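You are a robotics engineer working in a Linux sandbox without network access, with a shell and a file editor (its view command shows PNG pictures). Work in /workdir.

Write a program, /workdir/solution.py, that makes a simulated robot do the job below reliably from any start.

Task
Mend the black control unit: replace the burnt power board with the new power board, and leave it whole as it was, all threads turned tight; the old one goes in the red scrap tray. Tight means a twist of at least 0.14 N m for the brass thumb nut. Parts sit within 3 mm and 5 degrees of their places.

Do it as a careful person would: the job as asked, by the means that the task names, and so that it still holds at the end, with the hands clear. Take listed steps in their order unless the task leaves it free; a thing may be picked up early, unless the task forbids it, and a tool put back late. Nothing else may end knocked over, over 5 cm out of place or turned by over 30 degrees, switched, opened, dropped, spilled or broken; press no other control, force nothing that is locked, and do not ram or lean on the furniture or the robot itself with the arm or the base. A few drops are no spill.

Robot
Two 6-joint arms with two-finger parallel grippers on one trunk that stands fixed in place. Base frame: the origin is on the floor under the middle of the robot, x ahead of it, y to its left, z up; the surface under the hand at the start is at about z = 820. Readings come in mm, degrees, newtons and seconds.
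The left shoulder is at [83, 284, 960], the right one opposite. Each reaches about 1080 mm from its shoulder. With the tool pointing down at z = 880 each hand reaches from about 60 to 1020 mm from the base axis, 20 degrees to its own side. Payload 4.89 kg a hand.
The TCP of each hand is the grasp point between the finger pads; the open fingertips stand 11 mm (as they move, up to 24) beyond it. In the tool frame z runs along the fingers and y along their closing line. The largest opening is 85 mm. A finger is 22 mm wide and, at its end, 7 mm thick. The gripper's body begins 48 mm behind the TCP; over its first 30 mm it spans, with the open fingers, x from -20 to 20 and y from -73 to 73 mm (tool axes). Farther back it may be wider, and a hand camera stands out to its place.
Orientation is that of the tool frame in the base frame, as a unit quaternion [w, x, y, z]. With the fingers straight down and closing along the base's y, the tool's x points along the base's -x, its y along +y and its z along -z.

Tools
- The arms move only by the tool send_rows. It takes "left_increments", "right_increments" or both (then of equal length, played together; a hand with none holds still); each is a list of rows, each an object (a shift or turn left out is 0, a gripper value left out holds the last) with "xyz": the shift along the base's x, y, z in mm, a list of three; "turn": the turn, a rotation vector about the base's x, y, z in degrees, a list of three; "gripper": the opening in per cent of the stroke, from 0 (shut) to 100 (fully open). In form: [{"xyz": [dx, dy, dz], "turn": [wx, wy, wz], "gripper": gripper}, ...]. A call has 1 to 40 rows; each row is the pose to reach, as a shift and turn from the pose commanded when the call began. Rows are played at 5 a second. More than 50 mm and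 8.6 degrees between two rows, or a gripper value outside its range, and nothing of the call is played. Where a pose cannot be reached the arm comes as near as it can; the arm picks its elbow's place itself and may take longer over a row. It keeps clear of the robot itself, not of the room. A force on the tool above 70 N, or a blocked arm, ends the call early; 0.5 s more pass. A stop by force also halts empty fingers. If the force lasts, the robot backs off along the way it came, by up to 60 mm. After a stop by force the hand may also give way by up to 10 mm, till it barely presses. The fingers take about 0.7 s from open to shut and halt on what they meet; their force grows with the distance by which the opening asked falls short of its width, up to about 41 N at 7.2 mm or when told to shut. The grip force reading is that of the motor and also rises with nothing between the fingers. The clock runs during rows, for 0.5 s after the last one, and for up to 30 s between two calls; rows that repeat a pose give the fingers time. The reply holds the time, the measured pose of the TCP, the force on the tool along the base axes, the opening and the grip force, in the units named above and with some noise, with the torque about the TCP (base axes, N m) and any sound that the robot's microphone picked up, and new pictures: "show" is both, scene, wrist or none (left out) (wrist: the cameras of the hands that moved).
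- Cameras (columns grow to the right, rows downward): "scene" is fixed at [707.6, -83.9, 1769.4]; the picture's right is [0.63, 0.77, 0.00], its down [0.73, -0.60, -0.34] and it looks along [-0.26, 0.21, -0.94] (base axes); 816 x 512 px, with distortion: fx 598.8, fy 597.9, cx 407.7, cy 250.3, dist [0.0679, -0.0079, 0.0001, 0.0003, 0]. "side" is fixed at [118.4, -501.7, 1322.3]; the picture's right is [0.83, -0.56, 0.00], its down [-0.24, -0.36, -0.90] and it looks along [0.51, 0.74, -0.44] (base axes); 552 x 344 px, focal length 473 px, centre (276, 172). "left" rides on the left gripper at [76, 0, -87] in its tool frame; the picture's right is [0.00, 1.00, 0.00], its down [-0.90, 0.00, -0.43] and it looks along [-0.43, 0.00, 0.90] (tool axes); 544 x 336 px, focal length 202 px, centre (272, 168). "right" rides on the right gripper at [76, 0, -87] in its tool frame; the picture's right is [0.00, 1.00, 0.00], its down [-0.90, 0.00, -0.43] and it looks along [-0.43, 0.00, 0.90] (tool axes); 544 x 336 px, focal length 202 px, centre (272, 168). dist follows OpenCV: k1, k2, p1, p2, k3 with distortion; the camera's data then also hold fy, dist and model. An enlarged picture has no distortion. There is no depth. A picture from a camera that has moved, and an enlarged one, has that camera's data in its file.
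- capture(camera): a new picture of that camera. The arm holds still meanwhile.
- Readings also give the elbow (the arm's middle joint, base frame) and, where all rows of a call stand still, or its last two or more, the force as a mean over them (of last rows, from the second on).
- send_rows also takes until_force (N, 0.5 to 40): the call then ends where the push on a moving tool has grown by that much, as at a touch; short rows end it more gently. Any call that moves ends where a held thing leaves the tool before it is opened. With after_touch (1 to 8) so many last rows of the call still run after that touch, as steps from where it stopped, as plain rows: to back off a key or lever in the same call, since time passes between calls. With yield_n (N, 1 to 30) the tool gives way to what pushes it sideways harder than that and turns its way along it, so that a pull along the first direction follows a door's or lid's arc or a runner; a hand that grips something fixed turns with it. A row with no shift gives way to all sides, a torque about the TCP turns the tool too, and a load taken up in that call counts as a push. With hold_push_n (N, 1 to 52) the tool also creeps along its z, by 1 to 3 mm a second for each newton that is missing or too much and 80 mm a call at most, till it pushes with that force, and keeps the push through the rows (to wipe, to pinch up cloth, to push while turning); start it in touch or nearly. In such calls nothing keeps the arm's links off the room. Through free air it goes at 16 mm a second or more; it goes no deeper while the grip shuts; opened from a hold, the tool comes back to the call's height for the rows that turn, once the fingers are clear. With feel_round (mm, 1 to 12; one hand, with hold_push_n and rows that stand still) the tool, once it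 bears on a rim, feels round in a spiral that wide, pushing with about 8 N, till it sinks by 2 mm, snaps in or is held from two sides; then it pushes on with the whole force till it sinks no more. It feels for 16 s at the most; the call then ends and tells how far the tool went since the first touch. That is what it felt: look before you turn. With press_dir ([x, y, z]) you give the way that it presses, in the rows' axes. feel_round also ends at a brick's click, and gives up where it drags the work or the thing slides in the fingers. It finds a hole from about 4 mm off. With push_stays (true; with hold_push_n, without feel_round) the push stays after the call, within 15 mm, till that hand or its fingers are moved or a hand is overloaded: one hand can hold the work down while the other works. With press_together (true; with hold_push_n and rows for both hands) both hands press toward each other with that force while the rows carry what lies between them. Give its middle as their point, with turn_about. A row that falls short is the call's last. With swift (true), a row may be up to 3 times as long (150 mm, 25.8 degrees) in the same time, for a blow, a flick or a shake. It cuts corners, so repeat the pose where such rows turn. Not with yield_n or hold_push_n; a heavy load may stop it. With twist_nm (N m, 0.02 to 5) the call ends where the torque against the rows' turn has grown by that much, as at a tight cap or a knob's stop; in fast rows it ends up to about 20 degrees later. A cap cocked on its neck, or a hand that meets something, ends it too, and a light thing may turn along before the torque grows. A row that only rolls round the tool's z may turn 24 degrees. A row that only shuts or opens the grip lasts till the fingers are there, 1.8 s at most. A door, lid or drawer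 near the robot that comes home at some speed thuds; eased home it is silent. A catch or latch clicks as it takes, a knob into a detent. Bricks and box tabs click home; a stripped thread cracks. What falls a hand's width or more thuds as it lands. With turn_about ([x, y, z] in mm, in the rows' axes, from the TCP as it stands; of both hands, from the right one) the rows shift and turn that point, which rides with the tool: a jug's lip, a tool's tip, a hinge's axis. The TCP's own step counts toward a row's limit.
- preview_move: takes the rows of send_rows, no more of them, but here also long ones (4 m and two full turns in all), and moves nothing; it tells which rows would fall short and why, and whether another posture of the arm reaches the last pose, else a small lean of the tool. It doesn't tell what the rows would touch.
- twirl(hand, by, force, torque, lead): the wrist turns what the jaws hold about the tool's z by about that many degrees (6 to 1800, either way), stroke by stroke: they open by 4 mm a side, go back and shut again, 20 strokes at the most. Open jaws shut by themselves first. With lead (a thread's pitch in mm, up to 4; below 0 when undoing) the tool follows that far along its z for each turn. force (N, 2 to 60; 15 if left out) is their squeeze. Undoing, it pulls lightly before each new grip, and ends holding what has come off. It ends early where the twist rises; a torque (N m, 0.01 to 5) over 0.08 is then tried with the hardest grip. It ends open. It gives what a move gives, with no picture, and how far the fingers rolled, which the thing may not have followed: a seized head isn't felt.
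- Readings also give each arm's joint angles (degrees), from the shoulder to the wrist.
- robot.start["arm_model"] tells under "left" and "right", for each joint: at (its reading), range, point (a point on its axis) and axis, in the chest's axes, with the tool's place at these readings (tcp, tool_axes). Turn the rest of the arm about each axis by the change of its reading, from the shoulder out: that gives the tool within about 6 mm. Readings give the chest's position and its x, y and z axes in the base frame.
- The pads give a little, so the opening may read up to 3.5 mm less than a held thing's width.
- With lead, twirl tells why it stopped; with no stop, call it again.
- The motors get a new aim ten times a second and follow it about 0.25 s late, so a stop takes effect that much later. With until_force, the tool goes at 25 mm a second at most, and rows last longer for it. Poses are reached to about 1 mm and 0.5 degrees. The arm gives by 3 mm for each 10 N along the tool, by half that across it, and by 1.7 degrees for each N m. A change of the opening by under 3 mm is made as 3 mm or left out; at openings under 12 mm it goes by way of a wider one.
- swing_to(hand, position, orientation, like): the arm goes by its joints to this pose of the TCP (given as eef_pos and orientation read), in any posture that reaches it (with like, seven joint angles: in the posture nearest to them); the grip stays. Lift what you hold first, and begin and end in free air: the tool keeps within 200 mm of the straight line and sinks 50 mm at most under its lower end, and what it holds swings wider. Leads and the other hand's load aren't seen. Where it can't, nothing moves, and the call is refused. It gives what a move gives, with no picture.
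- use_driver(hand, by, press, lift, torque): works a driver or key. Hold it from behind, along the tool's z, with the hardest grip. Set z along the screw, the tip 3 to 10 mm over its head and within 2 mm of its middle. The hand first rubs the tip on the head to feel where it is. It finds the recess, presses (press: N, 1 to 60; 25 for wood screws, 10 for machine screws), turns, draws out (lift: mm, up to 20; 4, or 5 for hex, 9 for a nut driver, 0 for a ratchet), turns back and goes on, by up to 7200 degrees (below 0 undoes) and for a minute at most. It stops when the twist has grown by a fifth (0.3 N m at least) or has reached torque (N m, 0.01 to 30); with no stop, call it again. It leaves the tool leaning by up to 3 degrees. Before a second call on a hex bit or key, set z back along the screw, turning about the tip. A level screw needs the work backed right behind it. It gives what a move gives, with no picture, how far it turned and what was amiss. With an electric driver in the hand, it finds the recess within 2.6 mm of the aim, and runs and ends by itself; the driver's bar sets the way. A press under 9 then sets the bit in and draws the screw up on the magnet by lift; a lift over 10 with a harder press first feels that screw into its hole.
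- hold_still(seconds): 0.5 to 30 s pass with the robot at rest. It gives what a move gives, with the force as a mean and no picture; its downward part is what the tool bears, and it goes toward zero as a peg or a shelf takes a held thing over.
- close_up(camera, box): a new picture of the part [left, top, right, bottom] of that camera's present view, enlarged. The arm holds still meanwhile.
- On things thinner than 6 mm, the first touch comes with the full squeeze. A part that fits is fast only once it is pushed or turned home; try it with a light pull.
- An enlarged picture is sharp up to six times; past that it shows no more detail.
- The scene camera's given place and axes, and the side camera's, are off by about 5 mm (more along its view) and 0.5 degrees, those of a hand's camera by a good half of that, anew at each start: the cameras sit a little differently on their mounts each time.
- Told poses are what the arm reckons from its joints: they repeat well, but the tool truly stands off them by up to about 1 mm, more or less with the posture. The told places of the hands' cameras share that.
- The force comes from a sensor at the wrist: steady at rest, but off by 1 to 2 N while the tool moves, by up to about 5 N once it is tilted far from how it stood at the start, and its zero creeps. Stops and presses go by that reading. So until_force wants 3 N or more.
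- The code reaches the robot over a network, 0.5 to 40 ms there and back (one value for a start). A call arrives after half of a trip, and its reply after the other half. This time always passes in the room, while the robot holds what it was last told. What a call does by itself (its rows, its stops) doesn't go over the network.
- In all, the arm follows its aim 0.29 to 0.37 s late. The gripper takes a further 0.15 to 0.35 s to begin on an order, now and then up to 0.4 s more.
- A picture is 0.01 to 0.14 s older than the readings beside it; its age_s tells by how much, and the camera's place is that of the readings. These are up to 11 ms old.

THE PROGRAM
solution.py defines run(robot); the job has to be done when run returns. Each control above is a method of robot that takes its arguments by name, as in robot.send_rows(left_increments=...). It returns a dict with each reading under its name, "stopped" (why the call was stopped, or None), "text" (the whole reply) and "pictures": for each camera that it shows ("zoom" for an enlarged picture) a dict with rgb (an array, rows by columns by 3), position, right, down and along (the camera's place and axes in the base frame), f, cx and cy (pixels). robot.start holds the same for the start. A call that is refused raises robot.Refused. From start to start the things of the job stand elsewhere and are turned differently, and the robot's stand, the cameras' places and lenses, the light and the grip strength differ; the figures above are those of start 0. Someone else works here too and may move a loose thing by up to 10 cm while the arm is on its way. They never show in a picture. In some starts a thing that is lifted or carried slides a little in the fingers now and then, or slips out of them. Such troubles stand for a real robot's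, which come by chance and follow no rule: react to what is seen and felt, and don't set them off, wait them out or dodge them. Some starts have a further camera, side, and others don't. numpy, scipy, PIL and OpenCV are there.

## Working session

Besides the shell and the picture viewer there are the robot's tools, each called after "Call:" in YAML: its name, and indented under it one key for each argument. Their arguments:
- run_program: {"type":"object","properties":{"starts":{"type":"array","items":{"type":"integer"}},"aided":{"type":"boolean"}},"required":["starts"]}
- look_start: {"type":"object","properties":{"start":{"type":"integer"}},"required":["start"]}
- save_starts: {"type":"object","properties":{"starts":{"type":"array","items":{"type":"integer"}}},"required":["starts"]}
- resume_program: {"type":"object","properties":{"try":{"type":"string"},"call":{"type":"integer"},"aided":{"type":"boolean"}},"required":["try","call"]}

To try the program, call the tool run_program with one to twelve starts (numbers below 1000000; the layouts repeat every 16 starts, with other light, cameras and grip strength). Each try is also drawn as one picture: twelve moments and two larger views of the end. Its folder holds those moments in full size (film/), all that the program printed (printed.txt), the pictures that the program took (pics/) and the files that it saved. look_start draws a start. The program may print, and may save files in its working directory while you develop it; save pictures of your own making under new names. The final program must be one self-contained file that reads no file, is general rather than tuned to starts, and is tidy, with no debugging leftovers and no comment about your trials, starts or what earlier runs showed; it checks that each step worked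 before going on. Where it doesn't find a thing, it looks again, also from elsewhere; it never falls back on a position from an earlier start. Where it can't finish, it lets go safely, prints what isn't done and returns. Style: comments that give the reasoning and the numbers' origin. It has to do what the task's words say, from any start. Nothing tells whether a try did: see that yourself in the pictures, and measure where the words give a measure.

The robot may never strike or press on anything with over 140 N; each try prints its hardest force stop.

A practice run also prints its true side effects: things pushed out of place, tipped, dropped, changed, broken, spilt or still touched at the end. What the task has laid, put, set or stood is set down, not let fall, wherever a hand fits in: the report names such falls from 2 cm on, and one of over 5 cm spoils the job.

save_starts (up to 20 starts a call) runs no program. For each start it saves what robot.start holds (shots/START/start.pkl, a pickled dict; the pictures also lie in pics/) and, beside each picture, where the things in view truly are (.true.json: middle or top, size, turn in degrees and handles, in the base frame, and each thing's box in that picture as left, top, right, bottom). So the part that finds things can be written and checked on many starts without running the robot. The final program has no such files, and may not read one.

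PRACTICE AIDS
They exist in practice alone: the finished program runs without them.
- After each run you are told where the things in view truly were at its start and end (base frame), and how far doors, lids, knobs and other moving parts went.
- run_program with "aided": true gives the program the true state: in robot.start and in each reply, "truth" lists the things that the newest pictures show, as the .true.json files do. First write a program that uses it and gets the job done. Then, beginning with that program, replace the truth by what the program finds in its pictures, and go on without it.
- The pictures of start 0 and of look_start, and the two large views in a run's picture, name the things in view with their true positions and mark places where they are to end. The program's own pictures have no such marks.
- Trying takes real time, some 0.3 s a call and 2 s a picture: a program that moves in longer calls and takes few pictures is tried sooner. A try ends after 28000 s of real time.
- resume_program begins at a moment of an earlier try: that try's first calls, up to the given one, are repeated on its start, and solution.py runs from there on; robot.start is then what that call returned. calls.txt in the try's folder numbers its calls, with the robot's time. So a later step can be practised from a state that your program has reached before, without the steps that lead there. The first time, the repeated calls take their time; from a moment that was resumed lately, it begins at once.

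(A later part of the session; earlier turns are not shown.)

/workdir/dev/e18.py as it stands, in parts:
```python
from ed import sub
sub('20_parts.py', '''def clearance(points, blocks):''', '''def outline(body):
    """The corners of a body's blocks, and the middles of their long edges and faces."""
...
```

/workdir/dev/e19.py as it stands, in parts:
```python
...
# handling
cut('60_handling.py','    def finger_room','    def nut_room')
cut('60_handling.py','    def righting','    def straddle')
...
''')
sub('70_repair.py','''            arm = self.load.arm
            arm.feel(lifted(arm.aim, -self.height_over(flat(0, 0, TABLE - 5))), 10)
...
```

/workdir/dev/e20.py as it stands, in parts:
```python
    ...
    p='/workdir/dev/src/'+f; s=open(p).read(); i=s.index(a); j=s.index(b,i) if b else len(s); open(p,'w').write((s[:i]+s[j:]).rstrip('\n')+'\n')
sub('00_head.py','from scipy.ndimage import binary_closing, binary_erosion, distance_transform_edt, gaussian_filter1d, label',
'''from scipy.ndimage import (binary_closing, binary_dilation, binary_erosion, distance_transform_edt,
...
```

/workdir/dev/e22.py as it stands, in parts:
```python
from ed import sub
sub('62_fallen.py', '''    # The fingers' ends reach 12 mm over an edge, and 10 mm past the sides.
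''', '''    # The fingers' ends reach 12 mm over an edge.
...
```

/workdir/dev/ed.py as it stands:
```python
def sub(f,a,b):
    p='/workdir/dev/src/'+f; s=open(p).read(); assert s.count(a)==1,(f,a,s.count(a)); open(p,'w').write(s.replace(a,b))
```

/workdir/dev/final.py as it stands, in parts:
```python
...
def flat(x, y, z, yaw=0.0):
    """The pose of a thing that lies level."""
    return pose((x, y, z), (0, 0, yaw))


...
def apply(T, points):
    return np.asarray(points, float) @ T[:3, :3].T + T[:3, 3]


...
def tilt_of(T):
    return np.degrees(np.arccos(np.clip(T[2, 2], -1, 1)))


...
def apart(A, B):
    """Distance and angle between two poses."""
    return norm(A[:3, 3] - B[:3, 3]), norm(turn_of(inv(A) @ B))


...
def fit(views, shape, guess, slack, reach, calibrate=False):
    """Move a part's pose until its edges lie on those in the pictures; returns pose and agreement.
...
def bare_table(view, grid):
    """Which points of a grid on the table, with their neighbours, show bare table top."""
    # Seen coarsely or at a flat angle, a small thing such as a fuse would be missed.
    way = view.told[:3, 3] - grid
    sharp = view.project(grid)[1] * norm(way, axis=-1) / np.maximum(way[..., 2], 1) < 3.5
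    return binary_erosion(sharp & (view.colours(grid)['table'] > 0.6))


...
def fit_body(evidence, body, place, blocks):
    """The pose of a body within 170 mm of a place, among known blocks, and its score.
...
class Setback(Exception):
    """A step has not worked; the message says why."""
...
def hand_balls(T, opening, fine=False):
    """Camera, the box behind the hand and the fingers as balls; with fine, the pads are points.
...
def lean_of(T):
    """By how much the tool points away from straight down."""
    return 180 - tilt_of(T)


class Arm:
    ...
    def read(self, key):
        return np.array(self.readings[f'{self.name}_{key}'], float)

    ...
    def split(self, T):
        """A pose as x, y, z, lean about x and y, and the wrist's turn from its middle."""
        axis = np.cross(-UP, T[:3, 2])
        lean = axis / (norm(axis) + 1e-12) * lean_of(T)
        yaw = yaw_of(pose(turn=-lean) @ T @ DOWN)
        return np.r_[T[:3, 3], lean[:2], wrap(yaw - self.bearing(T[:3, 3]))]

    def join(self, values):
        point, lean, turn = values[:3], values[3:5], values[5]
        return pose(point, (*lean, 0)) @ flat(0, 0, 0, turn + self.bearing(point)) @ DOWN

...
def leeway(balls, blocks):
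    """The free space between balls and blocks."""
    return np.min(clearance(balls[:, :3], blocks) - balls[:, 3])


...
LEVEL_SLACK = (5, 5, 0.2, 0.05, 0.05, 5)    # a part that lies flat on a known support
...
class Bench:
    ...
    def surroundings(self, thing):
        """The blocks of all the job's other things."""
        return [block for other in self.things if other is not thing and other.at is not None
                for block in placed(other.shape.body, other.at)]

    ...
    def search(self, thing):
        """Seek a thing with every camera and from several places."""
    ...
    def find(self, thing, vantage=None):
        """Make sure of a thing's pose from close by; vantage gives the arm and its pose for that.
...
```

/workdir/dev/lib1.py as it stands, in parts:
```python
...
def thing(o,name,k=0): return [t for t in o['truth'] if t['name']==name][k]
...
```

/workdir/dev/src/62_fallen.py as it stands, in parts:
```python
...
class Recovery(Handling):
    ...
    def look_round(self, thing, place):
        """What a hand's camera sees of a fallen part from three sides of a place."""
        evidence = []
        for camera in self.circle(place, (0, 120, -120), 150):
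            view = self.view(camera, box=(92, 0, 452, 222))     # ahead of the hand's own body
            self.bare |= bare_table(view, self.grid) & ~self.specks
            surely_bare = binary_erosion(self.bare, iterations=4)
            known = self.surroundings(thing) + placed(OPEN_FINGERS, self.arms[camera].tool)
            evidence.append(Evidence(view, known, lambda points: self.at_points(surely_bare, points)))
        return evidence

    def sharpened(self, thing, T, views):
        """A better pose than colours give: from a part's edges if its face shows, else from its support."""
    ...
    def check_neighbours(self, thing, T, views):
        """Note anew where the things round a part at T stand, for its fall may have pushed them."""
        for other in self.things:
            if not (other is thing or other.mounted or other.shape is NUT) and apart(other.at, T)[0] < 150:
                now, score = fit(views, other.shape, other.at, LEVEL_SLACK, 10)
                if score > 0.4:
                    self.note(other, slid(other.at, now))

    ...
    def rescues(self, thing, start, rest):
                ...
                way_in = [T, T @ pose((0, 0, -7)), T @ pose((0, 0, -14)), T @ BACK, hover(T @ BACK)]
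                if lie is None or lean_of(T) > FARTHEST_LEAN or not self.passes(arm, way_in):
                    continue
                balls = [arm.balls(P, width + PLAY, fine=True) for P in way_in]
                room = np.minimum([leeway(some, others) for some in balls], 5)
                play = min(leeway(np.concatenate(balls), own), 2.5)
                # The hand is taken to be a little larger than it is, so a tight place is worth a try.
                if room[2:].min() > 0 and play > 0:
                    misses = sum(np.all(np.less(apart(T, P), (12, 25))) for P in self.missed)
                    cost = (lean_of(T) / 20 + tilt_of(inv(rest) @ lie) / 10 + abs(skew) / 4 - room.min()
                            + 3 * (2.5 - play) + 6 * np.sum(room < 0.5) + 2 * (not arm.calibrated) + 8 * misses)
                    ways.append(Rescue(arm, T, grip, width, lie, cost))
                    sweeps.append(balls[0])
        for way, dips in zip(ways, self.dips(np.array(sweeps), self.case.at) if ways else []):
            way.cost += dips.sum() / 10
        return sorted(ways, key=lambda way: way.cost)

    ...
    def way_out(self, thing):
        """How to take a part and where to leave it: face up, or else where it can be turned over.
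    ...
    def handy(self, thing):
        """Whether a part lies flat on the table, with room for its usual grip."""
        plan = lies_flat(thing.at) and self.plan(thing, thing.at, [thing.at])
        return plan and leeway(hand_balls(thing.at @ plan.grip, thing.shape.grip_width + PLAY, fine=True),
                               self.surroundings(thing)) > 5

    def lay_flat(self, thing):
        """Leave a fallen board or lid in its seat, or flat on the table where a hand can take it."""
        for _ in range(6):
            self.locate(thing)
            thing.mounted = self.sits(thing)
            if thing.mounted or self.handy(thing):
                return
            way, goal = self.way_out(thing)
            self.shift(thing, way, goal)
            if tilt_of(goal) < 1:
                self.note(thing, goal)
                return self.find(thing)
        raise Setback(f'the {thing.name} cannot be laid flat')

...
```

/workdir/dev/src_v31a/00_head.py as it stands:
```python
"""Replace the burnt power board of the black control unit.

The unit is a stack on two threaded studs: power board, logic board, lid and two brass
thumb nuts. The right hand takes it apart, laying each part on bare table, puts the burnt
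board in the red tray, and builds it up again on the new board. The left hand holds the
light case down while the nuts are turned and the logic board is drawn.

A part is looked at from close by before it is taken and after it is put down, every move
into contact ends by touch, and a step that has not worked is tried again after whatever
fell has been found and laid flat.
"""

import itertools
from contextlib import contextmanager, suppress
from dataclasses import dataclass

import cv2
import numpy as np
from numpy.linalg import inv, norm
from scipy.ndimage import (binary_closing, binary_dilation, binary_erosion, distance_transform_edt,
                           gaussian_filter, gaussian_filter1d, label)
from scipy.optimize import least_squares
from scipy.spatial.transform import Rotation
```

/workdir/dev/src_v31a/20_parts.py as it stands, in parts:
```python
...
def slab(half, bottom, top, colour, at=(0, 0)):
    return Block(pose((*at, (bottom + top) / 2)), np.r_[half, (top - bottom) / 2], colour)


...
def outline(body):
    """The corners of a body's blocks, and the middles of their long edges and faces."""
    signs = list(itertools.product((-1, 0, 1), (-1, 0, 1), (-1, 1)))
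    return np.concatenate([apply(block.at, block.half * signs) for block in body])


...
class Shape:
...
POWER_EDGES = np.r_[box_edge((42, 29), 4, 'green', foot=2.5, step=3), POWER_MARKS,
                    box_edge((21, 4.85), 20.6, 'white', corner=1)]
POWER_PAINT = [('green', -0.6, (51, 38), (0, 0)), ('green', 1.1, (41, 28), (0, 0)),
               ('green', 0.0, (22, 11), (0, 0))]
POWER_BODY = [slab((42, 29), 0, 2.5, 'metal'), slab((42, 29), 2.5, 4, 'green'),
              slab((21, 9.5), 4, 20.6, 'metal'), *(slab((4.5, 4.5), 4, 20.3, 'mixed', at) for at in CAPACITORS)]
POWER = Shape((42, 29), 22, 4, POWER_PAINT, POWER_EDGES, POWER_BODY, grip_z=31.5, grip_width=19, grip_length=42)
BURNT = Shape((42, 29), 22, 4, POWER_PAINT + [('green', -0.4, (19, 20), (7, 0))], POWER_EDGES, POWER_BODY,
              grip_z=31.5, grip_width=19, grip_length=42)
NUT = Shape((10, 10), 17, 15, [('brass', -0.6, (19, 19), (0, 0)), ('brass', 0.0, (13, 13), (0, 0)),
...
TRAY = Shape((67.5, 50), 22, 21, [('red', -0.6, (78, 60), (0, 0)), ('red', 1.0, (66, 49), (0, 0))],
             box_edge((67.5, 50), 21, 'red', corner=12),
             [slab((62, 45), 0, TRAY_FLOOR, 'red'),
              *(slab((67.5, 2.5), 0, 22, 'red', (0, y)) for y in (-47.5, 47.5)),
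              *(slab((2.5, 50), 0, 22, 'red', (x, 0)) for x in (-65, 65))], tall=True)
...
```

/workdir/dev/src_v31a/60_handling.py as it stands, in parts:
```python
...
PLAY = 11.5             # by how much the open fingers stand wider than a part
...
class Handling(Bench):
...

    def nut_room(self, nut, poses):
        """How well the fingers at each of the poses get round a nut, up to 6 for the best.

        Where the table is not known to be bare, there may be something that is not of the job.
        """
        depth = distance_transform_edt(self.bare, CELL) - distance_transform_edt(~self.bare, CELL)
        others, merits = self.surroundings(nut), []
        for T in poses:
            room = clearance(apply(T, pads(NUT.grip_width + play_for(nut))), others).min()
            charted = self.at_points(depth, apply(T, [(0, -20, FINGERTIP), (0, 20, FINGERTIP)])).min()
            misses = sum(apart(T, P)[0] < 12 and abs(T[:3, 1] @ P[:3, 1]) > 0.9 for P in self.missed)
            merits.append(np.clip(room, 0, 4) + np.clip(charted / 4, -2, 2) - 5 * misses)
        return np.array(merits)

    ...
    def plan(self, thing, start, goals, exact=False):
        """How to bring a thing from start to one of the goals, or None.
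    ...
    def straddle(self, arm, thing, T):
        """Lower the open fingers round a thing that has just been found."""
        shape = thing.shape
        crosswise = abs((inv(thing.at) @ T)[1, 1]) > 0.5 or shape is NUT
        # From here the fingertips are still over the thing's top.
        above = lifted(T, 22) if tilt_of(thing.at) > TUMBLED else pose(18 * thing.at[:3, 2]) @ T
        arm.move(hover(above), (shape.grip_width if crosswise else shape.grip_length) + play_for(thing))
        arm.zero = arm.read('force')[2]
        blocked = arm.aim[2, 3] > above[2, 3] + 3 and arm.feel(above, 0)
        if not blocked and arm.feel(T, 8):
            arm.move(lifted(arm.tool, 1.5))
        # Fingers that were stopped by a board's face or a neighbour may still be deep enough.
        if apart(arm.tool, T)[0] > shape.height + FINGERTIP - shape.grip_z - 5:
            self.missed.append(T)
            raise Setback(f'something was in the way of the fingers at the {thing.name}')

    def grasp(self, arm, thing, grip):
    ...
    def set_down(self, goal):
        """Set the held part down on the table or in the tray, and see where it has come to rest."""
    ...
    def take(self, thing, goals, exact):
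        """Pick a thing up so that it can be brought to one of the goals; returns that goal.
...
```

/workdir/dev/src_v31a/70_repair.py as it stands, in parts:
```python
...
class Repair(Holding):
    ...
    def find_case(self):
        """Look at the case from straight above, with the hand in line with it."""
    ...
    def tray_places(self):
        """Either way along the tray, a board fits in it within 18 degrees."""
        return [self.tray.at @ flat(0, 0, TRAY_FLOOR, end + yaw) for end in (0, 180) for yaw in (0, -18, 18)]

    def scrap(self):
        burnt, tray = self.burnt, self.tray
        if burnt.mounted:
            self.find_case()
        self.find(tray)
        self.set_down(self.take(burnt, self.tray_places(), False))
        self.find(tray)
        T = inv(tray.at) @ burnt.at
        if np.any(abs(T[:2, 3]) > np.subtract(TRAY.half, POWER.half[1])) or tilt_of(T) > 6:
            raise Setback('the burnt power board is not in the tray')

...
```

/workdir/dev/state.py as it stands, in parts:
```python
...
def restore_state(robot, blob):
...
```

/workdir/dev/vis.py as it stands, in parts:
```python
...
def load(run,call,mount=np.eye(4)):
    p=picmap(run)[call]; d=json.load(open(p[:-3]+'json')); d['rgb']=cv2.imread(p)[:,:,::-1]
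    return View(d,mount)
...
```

View /workdir/dev/a.png

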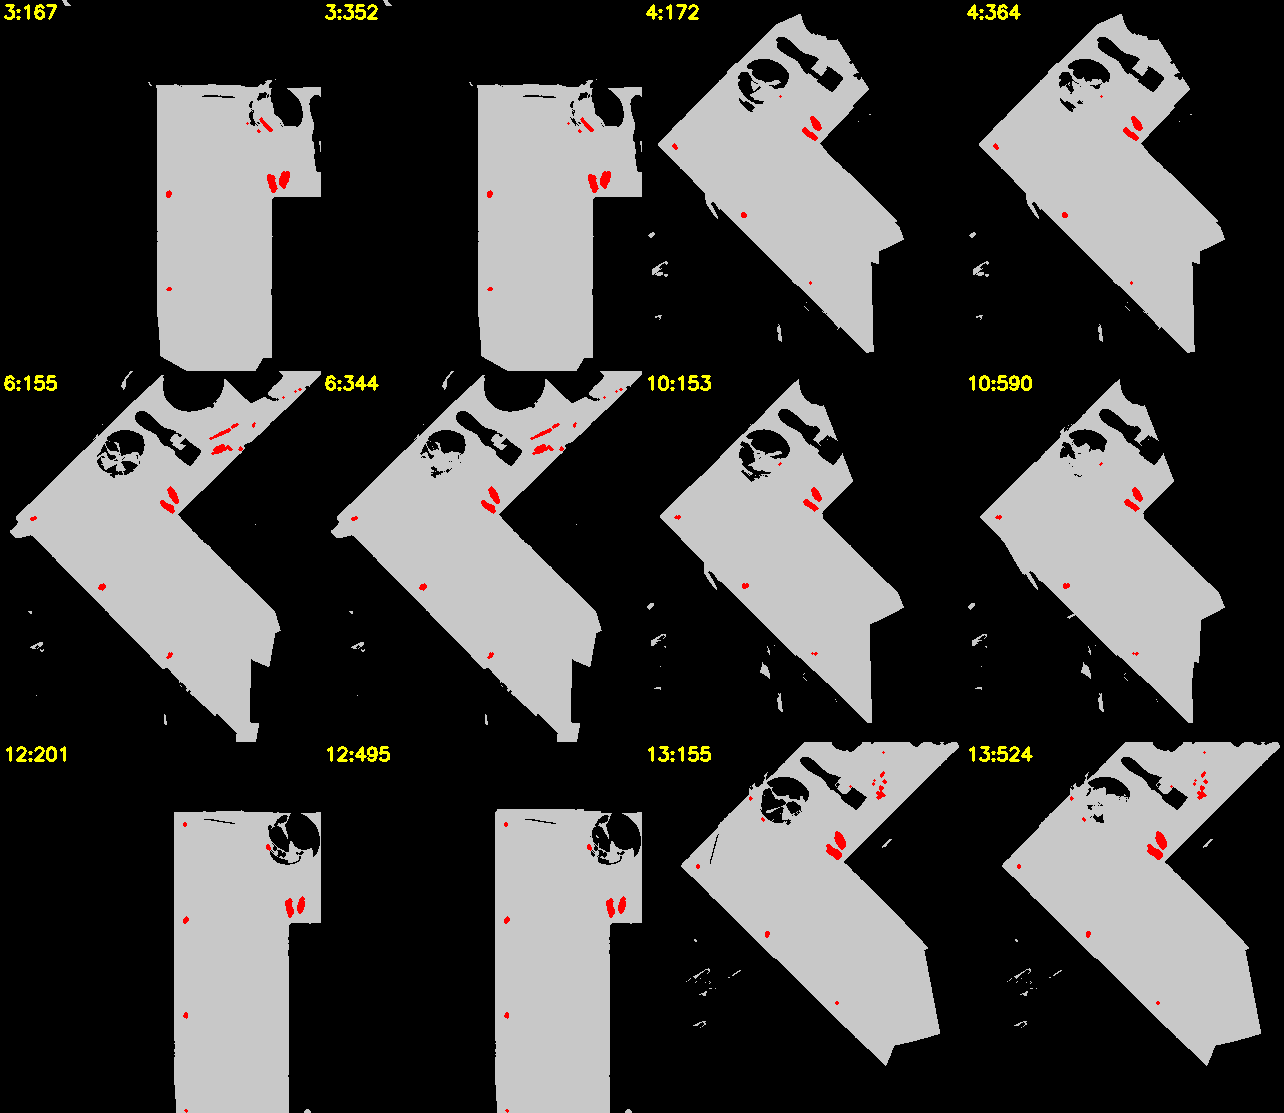

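```bash
cd /workdir/dev; cat > e23.py <<'E'
from ed import sub
sub('00_head.py','''from scipy.ndimage import (binary_closing, binary_dilation, binary_erosion, distance_transform_edt,
                           gaussian_filter, gaussian_filter1d, label)''','''from scipy.ndimage import (binary_closing, binary_dilation, binary_erosion, binary_opening,
                           distance_transform_edt, gaussian_filter, gaussian_filter1d, label)''')
sub('20_parts.py','''BURNT = Shape((42, 29), 22, 4, POWER_PAINT + [('green', -0.4, (19, 20), (7, 0))], POWER_EDGES, POWER_BODY,
              grip_z=31.5, grip_width=19, grip_length=42)''','''BURNT = replace(POWER, paint=POWER_PAINT + [('green', -0.4, (19, 20), (7, 0))],     # with its scorch mark
                body=POWER_BODY + [slab((22, 22), 4, 4.2, 'mixed', (7, 0))])''')
sub('00_head.py','from dataclasses import dataclass','from dataclasses import dataclass, replace')
sub('62_fallen.py','''        evidence = []
        for camera in self.circle(place, (0, 120, -120), 150):
            view = self.view(camera, box=(92, 0, 452, 222))     # ahead of the hand's own body
            self.bare |= bare_table(view, self.grid) & ~self.specks
            surely_bare = binary_erosion(self.bare, iterations=4)
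''','''        # The steel dish mirrors the table in patches up to 60 mm wide, and could pass for a board's underside.
        surely_bare = binary_erosion(binary_opening(self.bare, iterations=12), iterations=4)
        evidence = []
        for camera in self.circle(place, (0, 120, -120), 150):
            view = self.view(camera, box=(92, 0, 452, 222))     # ahead of the hand's own body
''')
sub('62_fallen.py','''                now, score = fit(views, other.shape, other.at, LEVEL_SLACK, 10)
                if score > 0.4:
''','''                now, score = max((fit(views, other.shape, other.at @ flat(x, y, 0), LEVEL_SLACK, 8)
                                  for x, y in itertools.product((0, -14, 14), repeat=2)), key=lambda found: found[1])
                if score > 0.4:
''')
sub('60_handling.py','''    def nut_room(self, nut, poses):
''','''    def misses(self, T):
        """How often the fingers have not got round a thing at about this place and turn."""
        return sum(apart(T, P)[0] < 12 and abs(T[:3, 1] @ P[:3, 1]) > 0.9 for P in self.missed)

    def nut_room(self, nut, poses):
''')
sub('60_handling.py','''            misses = sum(apart(T, P)[0] < 12 and abs(T[:3, 1] @ P[:3, 1]) > 0.9 for P in self.missed)
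            merits.append(np.clip(room, 0, 4) + np.clip(charted / 4, -2, 2) - 5 * misses)''','''            merits.append(np.clip(room, 0, 4) + np.clip(charted / 4, -2, 2) - 5 * self.misses(T))''')
sub('60_handling.py','''            self.missed.append(T)
            raise Setback(f'something was in the way''','''            self.missed.append(T)
            self.stray = None if thing.mounted else thing
            raise Setback(f'something was in the way''')
sub('62_fallen.py','''                    misses = sum(np.all(np.less(apart(T, P), (12, 25))) for P in self.missed)
                    cost = (lean_of(T) / 20 + tilt_of(inv(rest) @ lie) / 10 + abs(skew) / 4 - room.min()
                            + 3 * (2.5 - play) + 6 * np.sum(room < 0.5) + 2 * (not arm.calibrated) + 8 * misses)
''','''                    cost = (lean_of(T) / 20 + tilt_of(inv(rest) @ lie) / 10 + abs(skew) / 4
                            + 3 * (2.5 - play) + 6 * np.sum(room < 0.5) - room.min()
                            + 2 * (not arm.calibrated) + 8 * self.misses(T))
''')
sub('62_fallen.py','''        return plan and leeway(hand_balls(thing.at @ plan.grip, thing.shape.grip_width + PLAY, fine=True),
                               self.surroundings(thing)) > 5

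    def lay_flat(self, thing):
        """Leave a fallen board or lid in its seat, or flat on the table where a hand can take it."""
''','''        if not plan or self.misses(thing.at @ plan.grip):
            return False
        balls = hand_balls(thing.at @ plan.grip, thing.shape.grip_width + PLAY, fine=True)
        return leeway(balls, self.surroundings(thing)) > 5

    def scrapped(self):
        """Whether the burnt board was last seen with all its corners within the tray's rim."""
        corners = apply(inv(self.tray.at) @ self.burnt.at, outline(BURNT.body))
        return np.all(abs(corners[:, :2]) < np.subtract(TRAY.half, 2))

    def lay_flat(self, thing):
        """Leave a fallen board or lid where it belongs, or flat on the table where a hand can take it."""
''')
sub('62_fallen.py','''            if thing.mounted or self.handy(thing):
''','''            if thing.mounted or thing is self.burnt and self.scrapped() or self.handy(thing):
''')
sub('70_repair.py','''        burnt, tray = self.burnt, self.tray
        if burnt.mounted:
            self.find_case()
        self.find(tray)
        self.set_down(self.take(burnt, self.tray_places(), False))
        self.find(tray)
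        T = inv(tray.at) @ burnt.at
        if np.any(abs(T[:2, 3]) > np.subtract(TRAY.half, POWER.half[1])) or tilt_of(T) > 6:
''','''        if self.burnt.mounted:
            self.find_case()
        self.find(self.tray)
        if not self.scrapped():
            self.set_down(self.take(self.burnt, self.tray_places(), False))
            self.find(self.tray)
        if not self.scrapped():
''')
E
python e23.py
cat > t44.py <<'E'
# offline: locate with the recorded pictures
import glob,pickle,sys,time,base64,re,json,os
exec(open('/workdir/dev/vis.py').read())
for f in sorted(glob.glob('/workdir/dev/src/[67]*.py')): exec(compile(open(f).read(),f,'exec'))
import pickle as _pk; _n={}
exec(open('/workdir/dev/state.py').read())
np.set_printoptions(precision=1,suppress=True,linewidth=170)
class R:
    class Refused(Exception): pass
def cases(pattern,what):
    for d in sorted(glob.glob(f'/workdir/runs/{pattern}')):
        c=None
        for l in open(d+'/log.txt'):
            if l.startswith('STATE'): c=int(l.split()[1]) if what in l else None
            if c and l.startswith('      body '):
                yield d.split('/')[-1],c,eval(re.search(r'\[.*?\]',l).group(0)),l.split('q')[1].split('[')[0].strip(),l.split()[-1]; c=None
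def job(a):
    run,c,calls,q0,t0=a; rep=restore_state(R(),base64.b64encode(pickle.load(open(f'/workdir/runs/{run}/states.pkl','rb'))[c]))
    th=rep.stray; h=rep.hand; vs=[load(run,k,h.mount) for k in calls]
    def circle(*a):
        for v in vs:
            T=v.told@inv(h.lens); h.readings['right_eef_pos']=T[:3,3]; x,y,z,w=Rotation.from_matrix(T[:3,:3]).as_quat(); h.readings['right_orientation']=[w,x,y,z]
            rep.view=lambda *a,**k: v
            yield 'right'
    rep.circle=circle
    ev=rep.look_round(th,th.at[:3,3]); T,q=fit_body(ev,th.shape.body,th.at[:3,3],rep.surroundings(th))
    before=[o.at for o in rep.things]; t=time.time(); rep.check_neighbours(th,T,vs); t=time.time()-t
    moved=[f'{o.name[:9]} {(o.at-b)[:2,3]}' for o,b in zip(rep.things,before) if o.at is not b and not o.mounted]
    th.at=rep.sharpened(th,T,vs); s=f'{run[:3]}_{run[9:]}:{c} was q {q0} tilt {t0} | q {q:.0f} tilt {tilt_of(th.at):.0f} {th.at[:3,3]} {moved} {t:.0f}s'
    if th is rep.burnt and rep.scrapped(): return s+' scrapped'
    if rep.handy(th): return s+' handy'
    try: way,goal=rep.way_out(th); return s+f' w{way.width:.0f} lean {lean_of(way.at):.0f} cost {way.cost:.0f} goal {tilt_of(goal):.0f}'
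    except Setback: return s+' NONE'
if __name__=='__main__':
    import multiprocessing as mp
    print('\n'.join(mp.Pool(2).map(job,list(cases(sys.argv[1],sys.argv[2])))))
E
time python t44.py '0[34][92]_start*' burnt 2>&1 | tail -20
```

```text
039_1:371 was q 3959 tilt 176 | q 3939 tilt 175 [358.   46.6 842.1] ['new power [ 3.  -0.5]'] 1s w58 lean 58 cost 6 goal 70
039_11:352 was q 689 tilt 2 | q 2334 tilt 0 [491.3 -16.5 842.6] ['scrap tra [-2.2 -0.3]'] 1s w19 lean 0 cost -5 goal 0
039_2:441 was q 3872 tilt 161 | q 3848 tilt 162 [436.3  55.9 845.9] ['scrap tra [16.3 11. ]', 'new power [6.9 2.6]'] 1s w58 lean 18 cost 18 goal 180
039_5:312 was q 548 tilt 3 | q 1869 tilt 0 [407.4  -8.6 824.5] [] 1s scrapped
039_8:355 was q 5279 tilt 176 | q 5275 tilt 177 [437.3  44.5 847.8] [] 1s w58 lean 60 cost 4 goal 60
042_10:362 was q 854 tilt 5 | q 2474 tilt 0 [517.5  49.1 842.2] ['control u [ 0. -0.]', 'scrap tra [-6.7 -2.5]', 'new power [-6.3 -1.6]'] 2s w19 lean 0 cost -5 goal 0
042_12:410 was q 404 tilt 13 | q 1783 tilt 10 [894.8 103.8 833.9] [] 1s w19 lean 31 cost -3 goal 0
042_13:322 was q 560 tilt 6 | q 1924 tilt 0 [600.8 193.  820. ] ['scrap tra [2.6 6.1]'] 1s handy
042_3:352 was q 4352 tilt 174 | q 4026 tilt 178 [941.3  82.9 840.1] [] 1s NONE
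042_4:364 was q 958 tilt 112 | q 1723 tilt 0 [486.   47.9 842.6] ['scrap tra [ 3.3 -4.7]', 'new power [ 3.  -3.7]'] 1s w19 lean 0 cost -5 goal 0
042_6:344 was q 1785 tilt 153 | q 1791 tilt 0 [494.9  89.3 824.6] ['scrap tra [-3.3 13.4]'] 2s scrapped
real	2m47.445s
user	4m59.389s
sys	0m1.121s
```

```bash
cd /workdir; ls dev/src; wc -l dev/src/*.py; awk 'length>112 {print FILENAME": "FNR": "length}' dev/src/*.py; cat dev/build.sh; cat dev/x_drop.py | head -80
```

```text
00_head.py
10_geometry.py
20_parts.py
30_vision.py
35_lying.py
40_arm.py
50_eyes.py
60_handling.py
62_fallen.py
65_holding.py
70_repair.py
    25 dev/src/00_head.py
    64 dev/src/10_geometry.py
   175 dev/src/20_parts.py
   256 dev/src/30_vision.py
   141 dev/src/35_lying.py
   217 dev/src/40_arm.py
   302 dev/src/50_eyes.py
   334 dev/src/60_handling.py
   342 dev/src/62_fallen.py
   133 dev/src/65_holding.py
   314 dev/src/70_repair.py
  2303 total
dev/src/62_fallen.py: 168: 117
cd /workdir; cat dev/src/*.py > dev/final.py; if [ "$1" = final ]; then cp dev/final.py solution.py; else cat dev/final.py dev/debug.py $1 > solution.py; fi; python -c "import solution" && wc -l solution.py
ATTEMPTS = 8
def run(robot):
    rep = Repair(_Robot(robot)); seed = int(np.asarray(robot.start['pictures']['scene']['rgb']).sum()); rng = np.random.default_rng(seed)
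    drops = {'take off the lid': (rep.lid, 2, 5, 100), 'take out the logic board': (rep.logic, 2, 5, 90), 'lay the burnt power board in the scrap tray': (rep.new, 4, 5, 80)}
    try:
        for words, *step in rep.steps():
            if words.startswith('lay the burnt'): drop_test(rep, rep.burnt, rng, 25, 80)
            rep.persist(*step)
            if words in drops:
                thing, n, lo, hi = drops[words]
                for _ in range(n): drop_test(rep, thing, rng, lo, hi)
                if thing.mounted and thing is not rep.new: rep.persist(*step)
        print('Done')
    except (Setback, robot.Refused) as e:
        print('Stopped', e)
    rep.withdraw()
```

```bash
cd /workdir/dev; cat src/00_head.py src/62_fallen.py
```

```text
"""Replace the burnt power board of the black control unit.

The unit is a stack on two threaded studs: power board, logic board, lid and two brass
thumb nuts. The right hand takes it apart, laying each part on bare table, puts the burnt
board in the red tray, and builds it up again on the new board. The left hand holds the
light case down while the nuts are turned and the logic board is drawn.

A part is looked at from close by before it is taken and after it is put down, every move
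into contact ends by touch, and a step that has not worked is tried again after whatever
fell has been found and laid flat.
"""

import itertools
from contextlib import contextmanager, suppress
from dataclasses import dataclass, replace

import cv2
import numpy as np
from numpy.linalg import inv, norm
from scipy.ndimage import (binary_closing, binary_dilation, binary_erosion, binary_opening,
                           distance_transform_edt, gaussian_filter, gaussian_filter1d, label)
from scipy.optimize import least_squares
from scipy.spatial.transform import Rotation




# ----------------------------------------------------------------------------
# Putting right what has fallen.
# ----------------------------------------------------------------------------

TABLE_TOP = slab((2000, 2000), 0, TABLE, 'table')
UPRIGHT, UPSIDE_DOWN = np.eye(4), pose(turn=(180, 0, 0))
FARTHEST_LEAN = 60.5            # of a hand; beyond it, the palm comes down on the table
BACK = pose((0, 0, -26))        # this far back along the fingers, they are clear of the part
FAINTEST = 150                  # half the score of a board that stands on its edge in the case
OPEN_FINGERS = [slab((14, 16), -50, 12, 'metal', (0, y)) for y in (-58, 58)]


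def steadied(shape, T):
    """A measured pose, made level if its slant is within the fit's error of 1.2 mm."""
    if tilt_of(T) * shape.half[0] > np.degrees(1.2):
        return T
    return flat(*T[:2, 3], TABLE if T[2, 3] < TABLE + 3 else T[2, 3], yaw_of(T))


def lies_flat(T):
    return T[2, 3] < TABLE + 1 and tilt_of(T) < 0.5


def any_grips(shape):
    """Grips on a board or the lid, each with its width: from the top, on an edge, and from side to side."""
    (x, y), middle = shape.half, shape.face / 2
    grips = []
    for (turn, width), lean, shift, higher in itertools.product(
            ((0, shape.grip_width), (90, shape.grip_length)), range(-40, 41, 20), (0, -4, 4), (0, 4)):
        offset = shift * heading(turn) + UP * (higher + fingertip(width) - FINGERTIP)
        grips.append((pose(offset) @ grip_pose(shape, turn, lean), width))
    # The fingers' ends reach 12 mm over an edge.
    for (side, half), shift, lean in itertools.product(
            ((0, x), (90, y), (180, x), (270, y)), (0, -14, 14), (0, -30, 30)):
        end = flat(0, 0, middle, side) @ flat(half - 12, shift, 0, lean)
        grips.append((end @ pose(turn=(0, -90, 0)) @ flat(0, 0, -FINGERTIP, 90), shape.face))
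    if 2 * y + PLAY < OPEN:
        past = min(10, shape.height - 10)   # the sides; any further, and a leaning finger meets the table
        grips += [(pose((shift, 0, middle), (0, lean, 0)) @ pose((0, 0, past - fingertip(2 * y))), 2 * y)
                  for shift in (0, 12 - x, x - 12) for lean in range(0, 360, 5)]
    return [(grip @ flat(0, 0, 0, roll), width) for grip, width in grips for roll in (0, 180)]


def leaving(shape, grip, opening, rest):
    """The pose over the level z = 0 nearest to rest at which the hand can let go of a part, or None.

    The part is tipped about its lowest edge. From up to 70 degrees it falls onto its
    underside; upside down, it is so narrow at its foot that it has to be let go level.
    """
    corners, axis = outline(shape.body), np.cross((rest @ grip)[:3, 2], -UP)
    for tilt in range(0, 71 if rest is UPRIGHT else 1, 5):
        T = pose(turn=tilt * axis / (norm(axis) + 1e-9)) @ rest
        foot = corners[apply(T, corners)[:, 2].argmin()]
        T = pose(apply(rest, foot) * (1, 1, 0) - apply(T, foot)) @ T
        balls = hand_balls(T @ grip, opening, fine=True)
        if lean_of(T @ grip) < FARTHEST_LEAN and np.all(balls[:, 2] - balls[:, 3] > 2.5):
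            return T
    return None


@dataclass
class Rescue:
    """A way to take a fallen board or lid."""
    arm: Arm
    at: np.ndarray          # the tool's pose as the fingers shut
    grip: np.ndarray
    width: float
    lie: np.ndarray         # how it is then left, against lying flat
    cost: float


class Recovery(Handling):

    def locate_nut(self, nut):
        """Find a nut that has fallen. Its height follows from lines of sight from several sides."""
        self.find(nut)
        across, ends, views = [], [], []
        for camera in self.circle(nut.at[:, 3], (0, 120, -120, -60, 60, 165), 150):
            if self.confirm(camera, nut):
                views.append(self.view(camera, NUT, nut.at))
                top = apply(nut.at, UP * NUT.face)
                way = top - views[-1].told[:3, 3]
                across.append(np.eye(3) - np.outer(way, way) / (way @ way))
                ends.append(across[-1] @ top)
                self.bare |= bare_table(self.view(camera), self.grid) & ~self.specks
            if len(views) == 3:
                break
        T = None
        if len(views) > 1:
            T = fit_outline(views, pose(np.linalg.solve(sum(across), sum(ends)) - top) @ nut.at)
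        if T is None:
            raise Setback(f'it is not clear how the {nut.name} lies')
        if tilt_of(T) < TUMBLED and T[2, 3] < TABLE - 2:
            T = flat(*T[:2, 3], TABLE) @ tipped(180)    # on its head, its body is 4 mm lower than upright
        self.note(nut, steadied(NUT, T))

    def righting(self, nut):
        """A plan that tips a tumbled nut toward upright, or else takes it to where that can be done.

        Taken across its body, 4 mm from the fingers' end, it can be tipped by 65 degrees: from
        a lean of 25 with the camera low to one of 40 the other way. It rocks on to its next rest.
        """
        angle = support(nut.at)[1]
        tip = min(angle, 65)
        grip = (pose((0, 0, NUT_MIDDLE), (0, 25 / 65 * tip - angle, 0))
                @ flat(0, 0, FINGERTIP - 4, 180) @ DOWN)
        unit = placed([slab((78, 45), 0, UNIT.height, 'dark')], self.case.at)   # with fins and connectors

        def clear(arm, T):
            return arm.reaches(T, hover(T)) and leeway(arm.balls(T, 32), unit) > 0

        T = nut.at @ grip
        arms = [arm for arm in self.arms.values() if clear(arm, T) and self.nut_room(nut, [T])[0] > 3.5]
        for spot in itertools.islice(self.spots(nut, [self.hand]), 150):
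            for arm in arms:
                goals = [goal @ tipped(angle - tip) for goal in spot]
                plan = self.route(arm, nut.at, [grip], [goal for goal in goals if clear(arm, goal @ grip)])
                if plan:
                    return plan
            if not arms:
                goals = [goal @ tipped(angle) for goal in spot]
                plan = self.plan(nut, nut.at, [goal for goal in goals if clear(self.hand, goal @ grip)])
                if plan:
                    return plan
        raise Setback(f'there is no place where the {nut.name} can be stood up')

    def stand_up(self, nut):
        """Leave a fallen nut upright on its stud or on the table."""
        self.locate_nut(nut)
        for _ in range(5):
            if tilt_of(nut.at) > TUMBLED:
                self.set_down(self.fetch(nut, lambda: self.righting(nut)))
                self.locate_nut(nut)
        nut.mounted = self.sits(nut)
        if not (nut.mounted or lies_flat(nut.at)):
            self.fetch(nut, lambda: self.parking(nut))
            self.park()

    def look_round(self, thing, place):
        """What a hand's camera sees of a fallen part from three sides of a place."""
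        # The steel dish mirrors the table in patches up to 60 mm wide, and could pass for a board's underside.
        surely_bare = binary_erosion(binary_opening(self.bare, iterations=12), iterations=4)
        evidence = []
        for camera in self.circle(place, (0, 120, -120), 150):
            view = self.view(camera, box=(92, 0, 452, 222))     # ahead of the hand's own body
            known = self.surroundings(thing) + placed(OPEN_FINGERS, self.arms[camera].tool)
            evidence.append(Evidence(view, known, lambda points: self.at_points(surely_bare, points)))
        return evidence

    def sharpened(self, thing, T, views):
        """A better pose than colours give: from a part's edges if its face shows, else from its support."""
        if tilt_of(T) < 60:
            turns = [UPRIGHT] if thing.shape in (LID, LOGIC) else [UPRIGHT, HALF_TURN]
            better, score = max((fit(views, thing.shape, T @ turn, FREE_SLACK, 4) for turn in turns),
                                key=lambda found: found[1])
            if score > 0.5:
                return steadied(thing.shape, better)
        room = clearance(apply(T, outline(thing.shape.body)), [TABLE_TOP, *self.surroundings(thing)])
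        return lifted(T, -np.clip(room.min(), 0, 6))

    def check_neighbours(self, thing, T, views):
        """Note anew where the things round a part at T stand, for its fall may have pushed them."""
        for other in self.things:
            if not (other is thing or other.mounted or other.shape is NUT) and apart(other.at, T)[0] < 150:
                now, score = max((fit(views, other.shape, other.at @ flat(x, y, 0), LEVEL_SLACK, 8)
                                  for x, y in itertools.product((0, -14, 14), repeat=2)), key=lambda found: found[1])
                if score > 0.4:
                    self.note(other, slid(other.at, now))

    def locate(self, thing):
        """Find how a board or the lid lies: where it fell, in the case, where it may bounce, or anywhere."""
        fell, body, others = thing.at[:3, 3], thing.shape.body, self.surroundings(thing)
        for place in (fell, self.case.at[:3, 3], *(fell + 140 * heading(a) for a in range(0, 360, 90)), None):
            if place is None:
                self.search(thing)
                place = thing.at[:3, 3]
            evidence = self.look_round(thing, place)
            T, score = fit_body(evidence, body, place, others)
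            if score > FAINTEST / 2 and norm(T[:2, 3] - place[:2]) > 35:    # some pictures may have cut it off
                evidence += self.look_round(thing, T[:3, 3])
                T, score = fit_body(evidence, body, T[:3, 3], others)
            if score > FAINTEST:
                views = [one.view for one in evidence[-3:]]
                self.check_neighbours(thing, T, views)
                return self.note(thing, self.sharpened(thing, T, views))
        raise Setback(f'it is not clear how the {thing.name} lies')

    def rescues(self, thing, start, rest):
        """The ways to take a part that lies at start and to leave it at rest, best first.

        The fingers may shut on a narrow grip 15 degrees askew, and on an edge 30 degrees;
        the part then turns into them.
        """
        own, others = placed(thing.shape.body, start), [TABLE_TOP, *self.surroundings(thing)]
        ways, sweeps = [], []
        for grip, width in any_grips(thing.shape):
            skews = (0, -15, 15, -30, 30)[:5 if width < 10 else 3 if width < 30 else 1]
            if lean_of(start @ grip) > FARTHEST_LEAN + max(skews):
                continue
            lie = leaving(thing.shape, grip, width + PLAY, rest)
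            for skew, arm in itertools.product(skews, self.arms.values()):
                T = start @ grip @ pose((0, 0, 17), (skew, 0, 0)) @ pose((0, 0, -17))
                way_in = [T, T @ pose((0, 0, -7)), T @ pose((0, 0, -14)), T @ BACK, hover(T @ BACK)]
                if lie is None or lean_of(T) > FARTHEST_LEAN or not self.passes(arm, way_in):
                    continue
                balls = [arm.balls(P, width + PLAY, fine=True) for P in way_in]
                room = np.minimum([leeway(some, others) for some in balls], 5)
                play = min(leeway(np.concatenate(balls), own), 2.5)
                # The hand is taken to be a little larger than it is, so a tight place is worth a try.
                if room[2:].min() > 0 and play > 0:
                    cost = (lean_of(T) / 20 + tilt_of(inv(rest) @ lie) / 10 + abs(skew) / 4
                            + 3 * (2.5 - play) + 6 * np.sum(room < 0.5) - room.min()
                            + 2 * (not arm.calibrated) + 8 * self.misses(T))
                    ways.append(Rescue(arm, T, grip, width, lie, cost))
                    sweeps.append(balls[0])
        for way, dips in zip(ways, self.dips(np.array(sweeps), self.case.at) if ways else []):
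            way.cost += dips.sum() / 10
        return sorted(ways, key=lambda way: way.cost)

    def passes(self, arm, poses):
        """Whether an arm reaches the poses clear of the other one at its home."""
        other = self.idle(arm).balls(self.idle(arm).home, OPEN)
        return all(arm.reaches(T) and gap(arm.balls(T, OPEN), other) > ELBOW_ROOM for T in poses)

    def aloft(self, thing, way, end):
        """Poses over both ends of a carry between which the part clears the unit as in any other."""
        corners = apply(inv(way.grip), outline(thing.shape.body))
        hang = max(-(corners @ T[2, :3]).min() for T in [way.at, *way.arm.path(way.at, end)])
        return [hover(lifted(T, TABLE + UNIT.height + 15 + hang - T[2, 3])) for T in (way.at, end)]

    def landings(self, thing, way):
        """The poses on bare table at which a part that is taken that way can be left."""
        arm, others = way.arm, self.surroundings(thing)
        for spot in itertools.islice(self.spots(thing, [self.hand, arm]), 40):
            ends = sorted((goal @ way.lie @ way.grip for goal in spot),
                          key=lambda T: abs(arm.split(T)[5] - arm.split(way.at)[5]))
            for T in ends:
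                if not arm.reaches(T, T @ BACK, hover(T @ BACK)):
                    continue
                balls = arm.balls(T, way.width + PLAY, fine=True)
                if (leeway(balls, others) > 10 and leeway(balls, [TABLE_TOP]) > 2
                        and self.dips(balls, self.case.at).max() < 25
                        and self.passes(arm, [T, *arm.path(*self.aloft(thing, way, T))])):
                    yield T @ inv(way.grip)

    def way_out(self, thing):
        """How to take a part and where to leave it: face up, or else where it can be turned over.

        That costs 10 at the most where nothing is in the way.
        """
        direct = self.rescues(thing, thing.at, UPRIGHT)[:30]
        easy = [way for way in direct if way.cost < 10]
        for way in easy + self.rescues(thing, thing.at, UPSIDE_DOWN)[:3] + direct:
            for goal in itertools.islice(self.landings(thing, way), 0, 90, 3):
                if tilt_of(goal) < 90 or any(then.cost < 10 for then in self.rescues(thing, goal, UPRIGHT)):
                    return way, goal
        raise Setback(f'the fingers cannot get at the {thing.name}')

    def drop_off(self):
        """Lower the held part straight down, and let go of it wherever it first touches."""
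        arm, thing, grip = self.load.arm, self.load.thing, self.load.grip
        height = apply(arm.aim @ inv(grip), outline(thing.shape.body))[:, 2].min() - TABLE
        arm.feel(lifted(arm.aim, -height - 6), 20)
        self.note(thing, arm.tool @ inv(grip))
        self.load = None

    def shift(self, thing, way, goal):
        """Take a fallen part and leave it at goal."""
        arm, opening = way.arm, way.width + PLAY
        self.travel(arm, way.at @ BACK, opening)
        self.missed.append(way.at)
        try:
            arm.zero = arm.read('force')[2]
            if arm.feel(way.at @ BACK, 0) or arm.feel(way.at, 12) and apart(arm.tool, way.at)[0] > 4:
                raise Setback(f'something was in the way of the fingers at the {thing.name}')
            arm.set_fingers(0)
            arm.emptied, self.load = None, Load(arm, thing, way.grip, way.width)
            self.check_hold()
            self.lift()
            for T in self.aloft(thing, way, goal @ way.grip):
                arm.move(T, step=30)
                self.check_hold()
        finally:
            if self.load:
                self.drop_off()
            if is_low(arm):
                arm.set_fingers(opening)
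                arm.play([(T, None) for T in arm.path(arm.aim, arm.aim @ BACK, 6)], until_force=8)
                self.rise(arm)

    def handy(self, thing):
        """Whether a part lies flat on the table, with room for its usual grip."""
        plan = lies_flat(thing.at) and self.plan(thing, thing.at, [thing.at])
        if not plan or self.misses(thing.at @ plan.grip):
            return False
        balls = hand_balls(thing.at @ plan.grip, thing.shape.grip_width + PLAY, fine=True)
        return leeway(balls, self.surroundings(thing)) > 5

    def scrapped(self):
        """Whether the burnt board was last seen with all its corners within the tray's rim."""
        corners = apply(inv(self.tray.at) @ self.burnt.at, outline(BURNT.body))
        return np.all(abs(corners[:, :2]) < np.subtract(TRAY.half, 2))

    def lay_flat(self, thing):
        """Leave a fallen board or lid where it belongs, or flat on the table where a hand can take it."""
        for _ in range(6):
            self.locate(thing)
            thing.mounted = self.sits(thing)
            if thing.mounted or thing is self.burnt and self.scrapped() or self.handy(thing):
                return
            way, goal = self.way_out(thing)
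            self.shift(thing, way, goal)
            if tilt_of(goal) < 1:
                self.note(thing, goal)
                return self.find(thing)
        raise Setback(f'the {thing.name} cannot be laid flat')

    def recover(self):
        """After a setback, bring every part to rest either in its seat or flat on the table."""
        self.let_go(*self.arms.values())
        if self.load:
            self.park()
        elif self.stray is self.case:
            self.find(self.case)
        elif self.stray:
            self.stray.mounted = False
            (self.stand_up if self.stray.shape is NUT else self.lay_flat)(self.stray)
        self.stray = None

    def persist(self, step, *arguments):
        """Do a step, and do it again from a tidy bench if it does not work."""
        for attempt in range(ATTEMPTS):
            try:
                if attempt:
                    self.recover()
                return step(*arguments)
            except (Setback, self.robot.Refused) as setback:
                if attempt == ATTEMPTS - 1:
                    raise
                print(f'Trying again: {setback}.')
```

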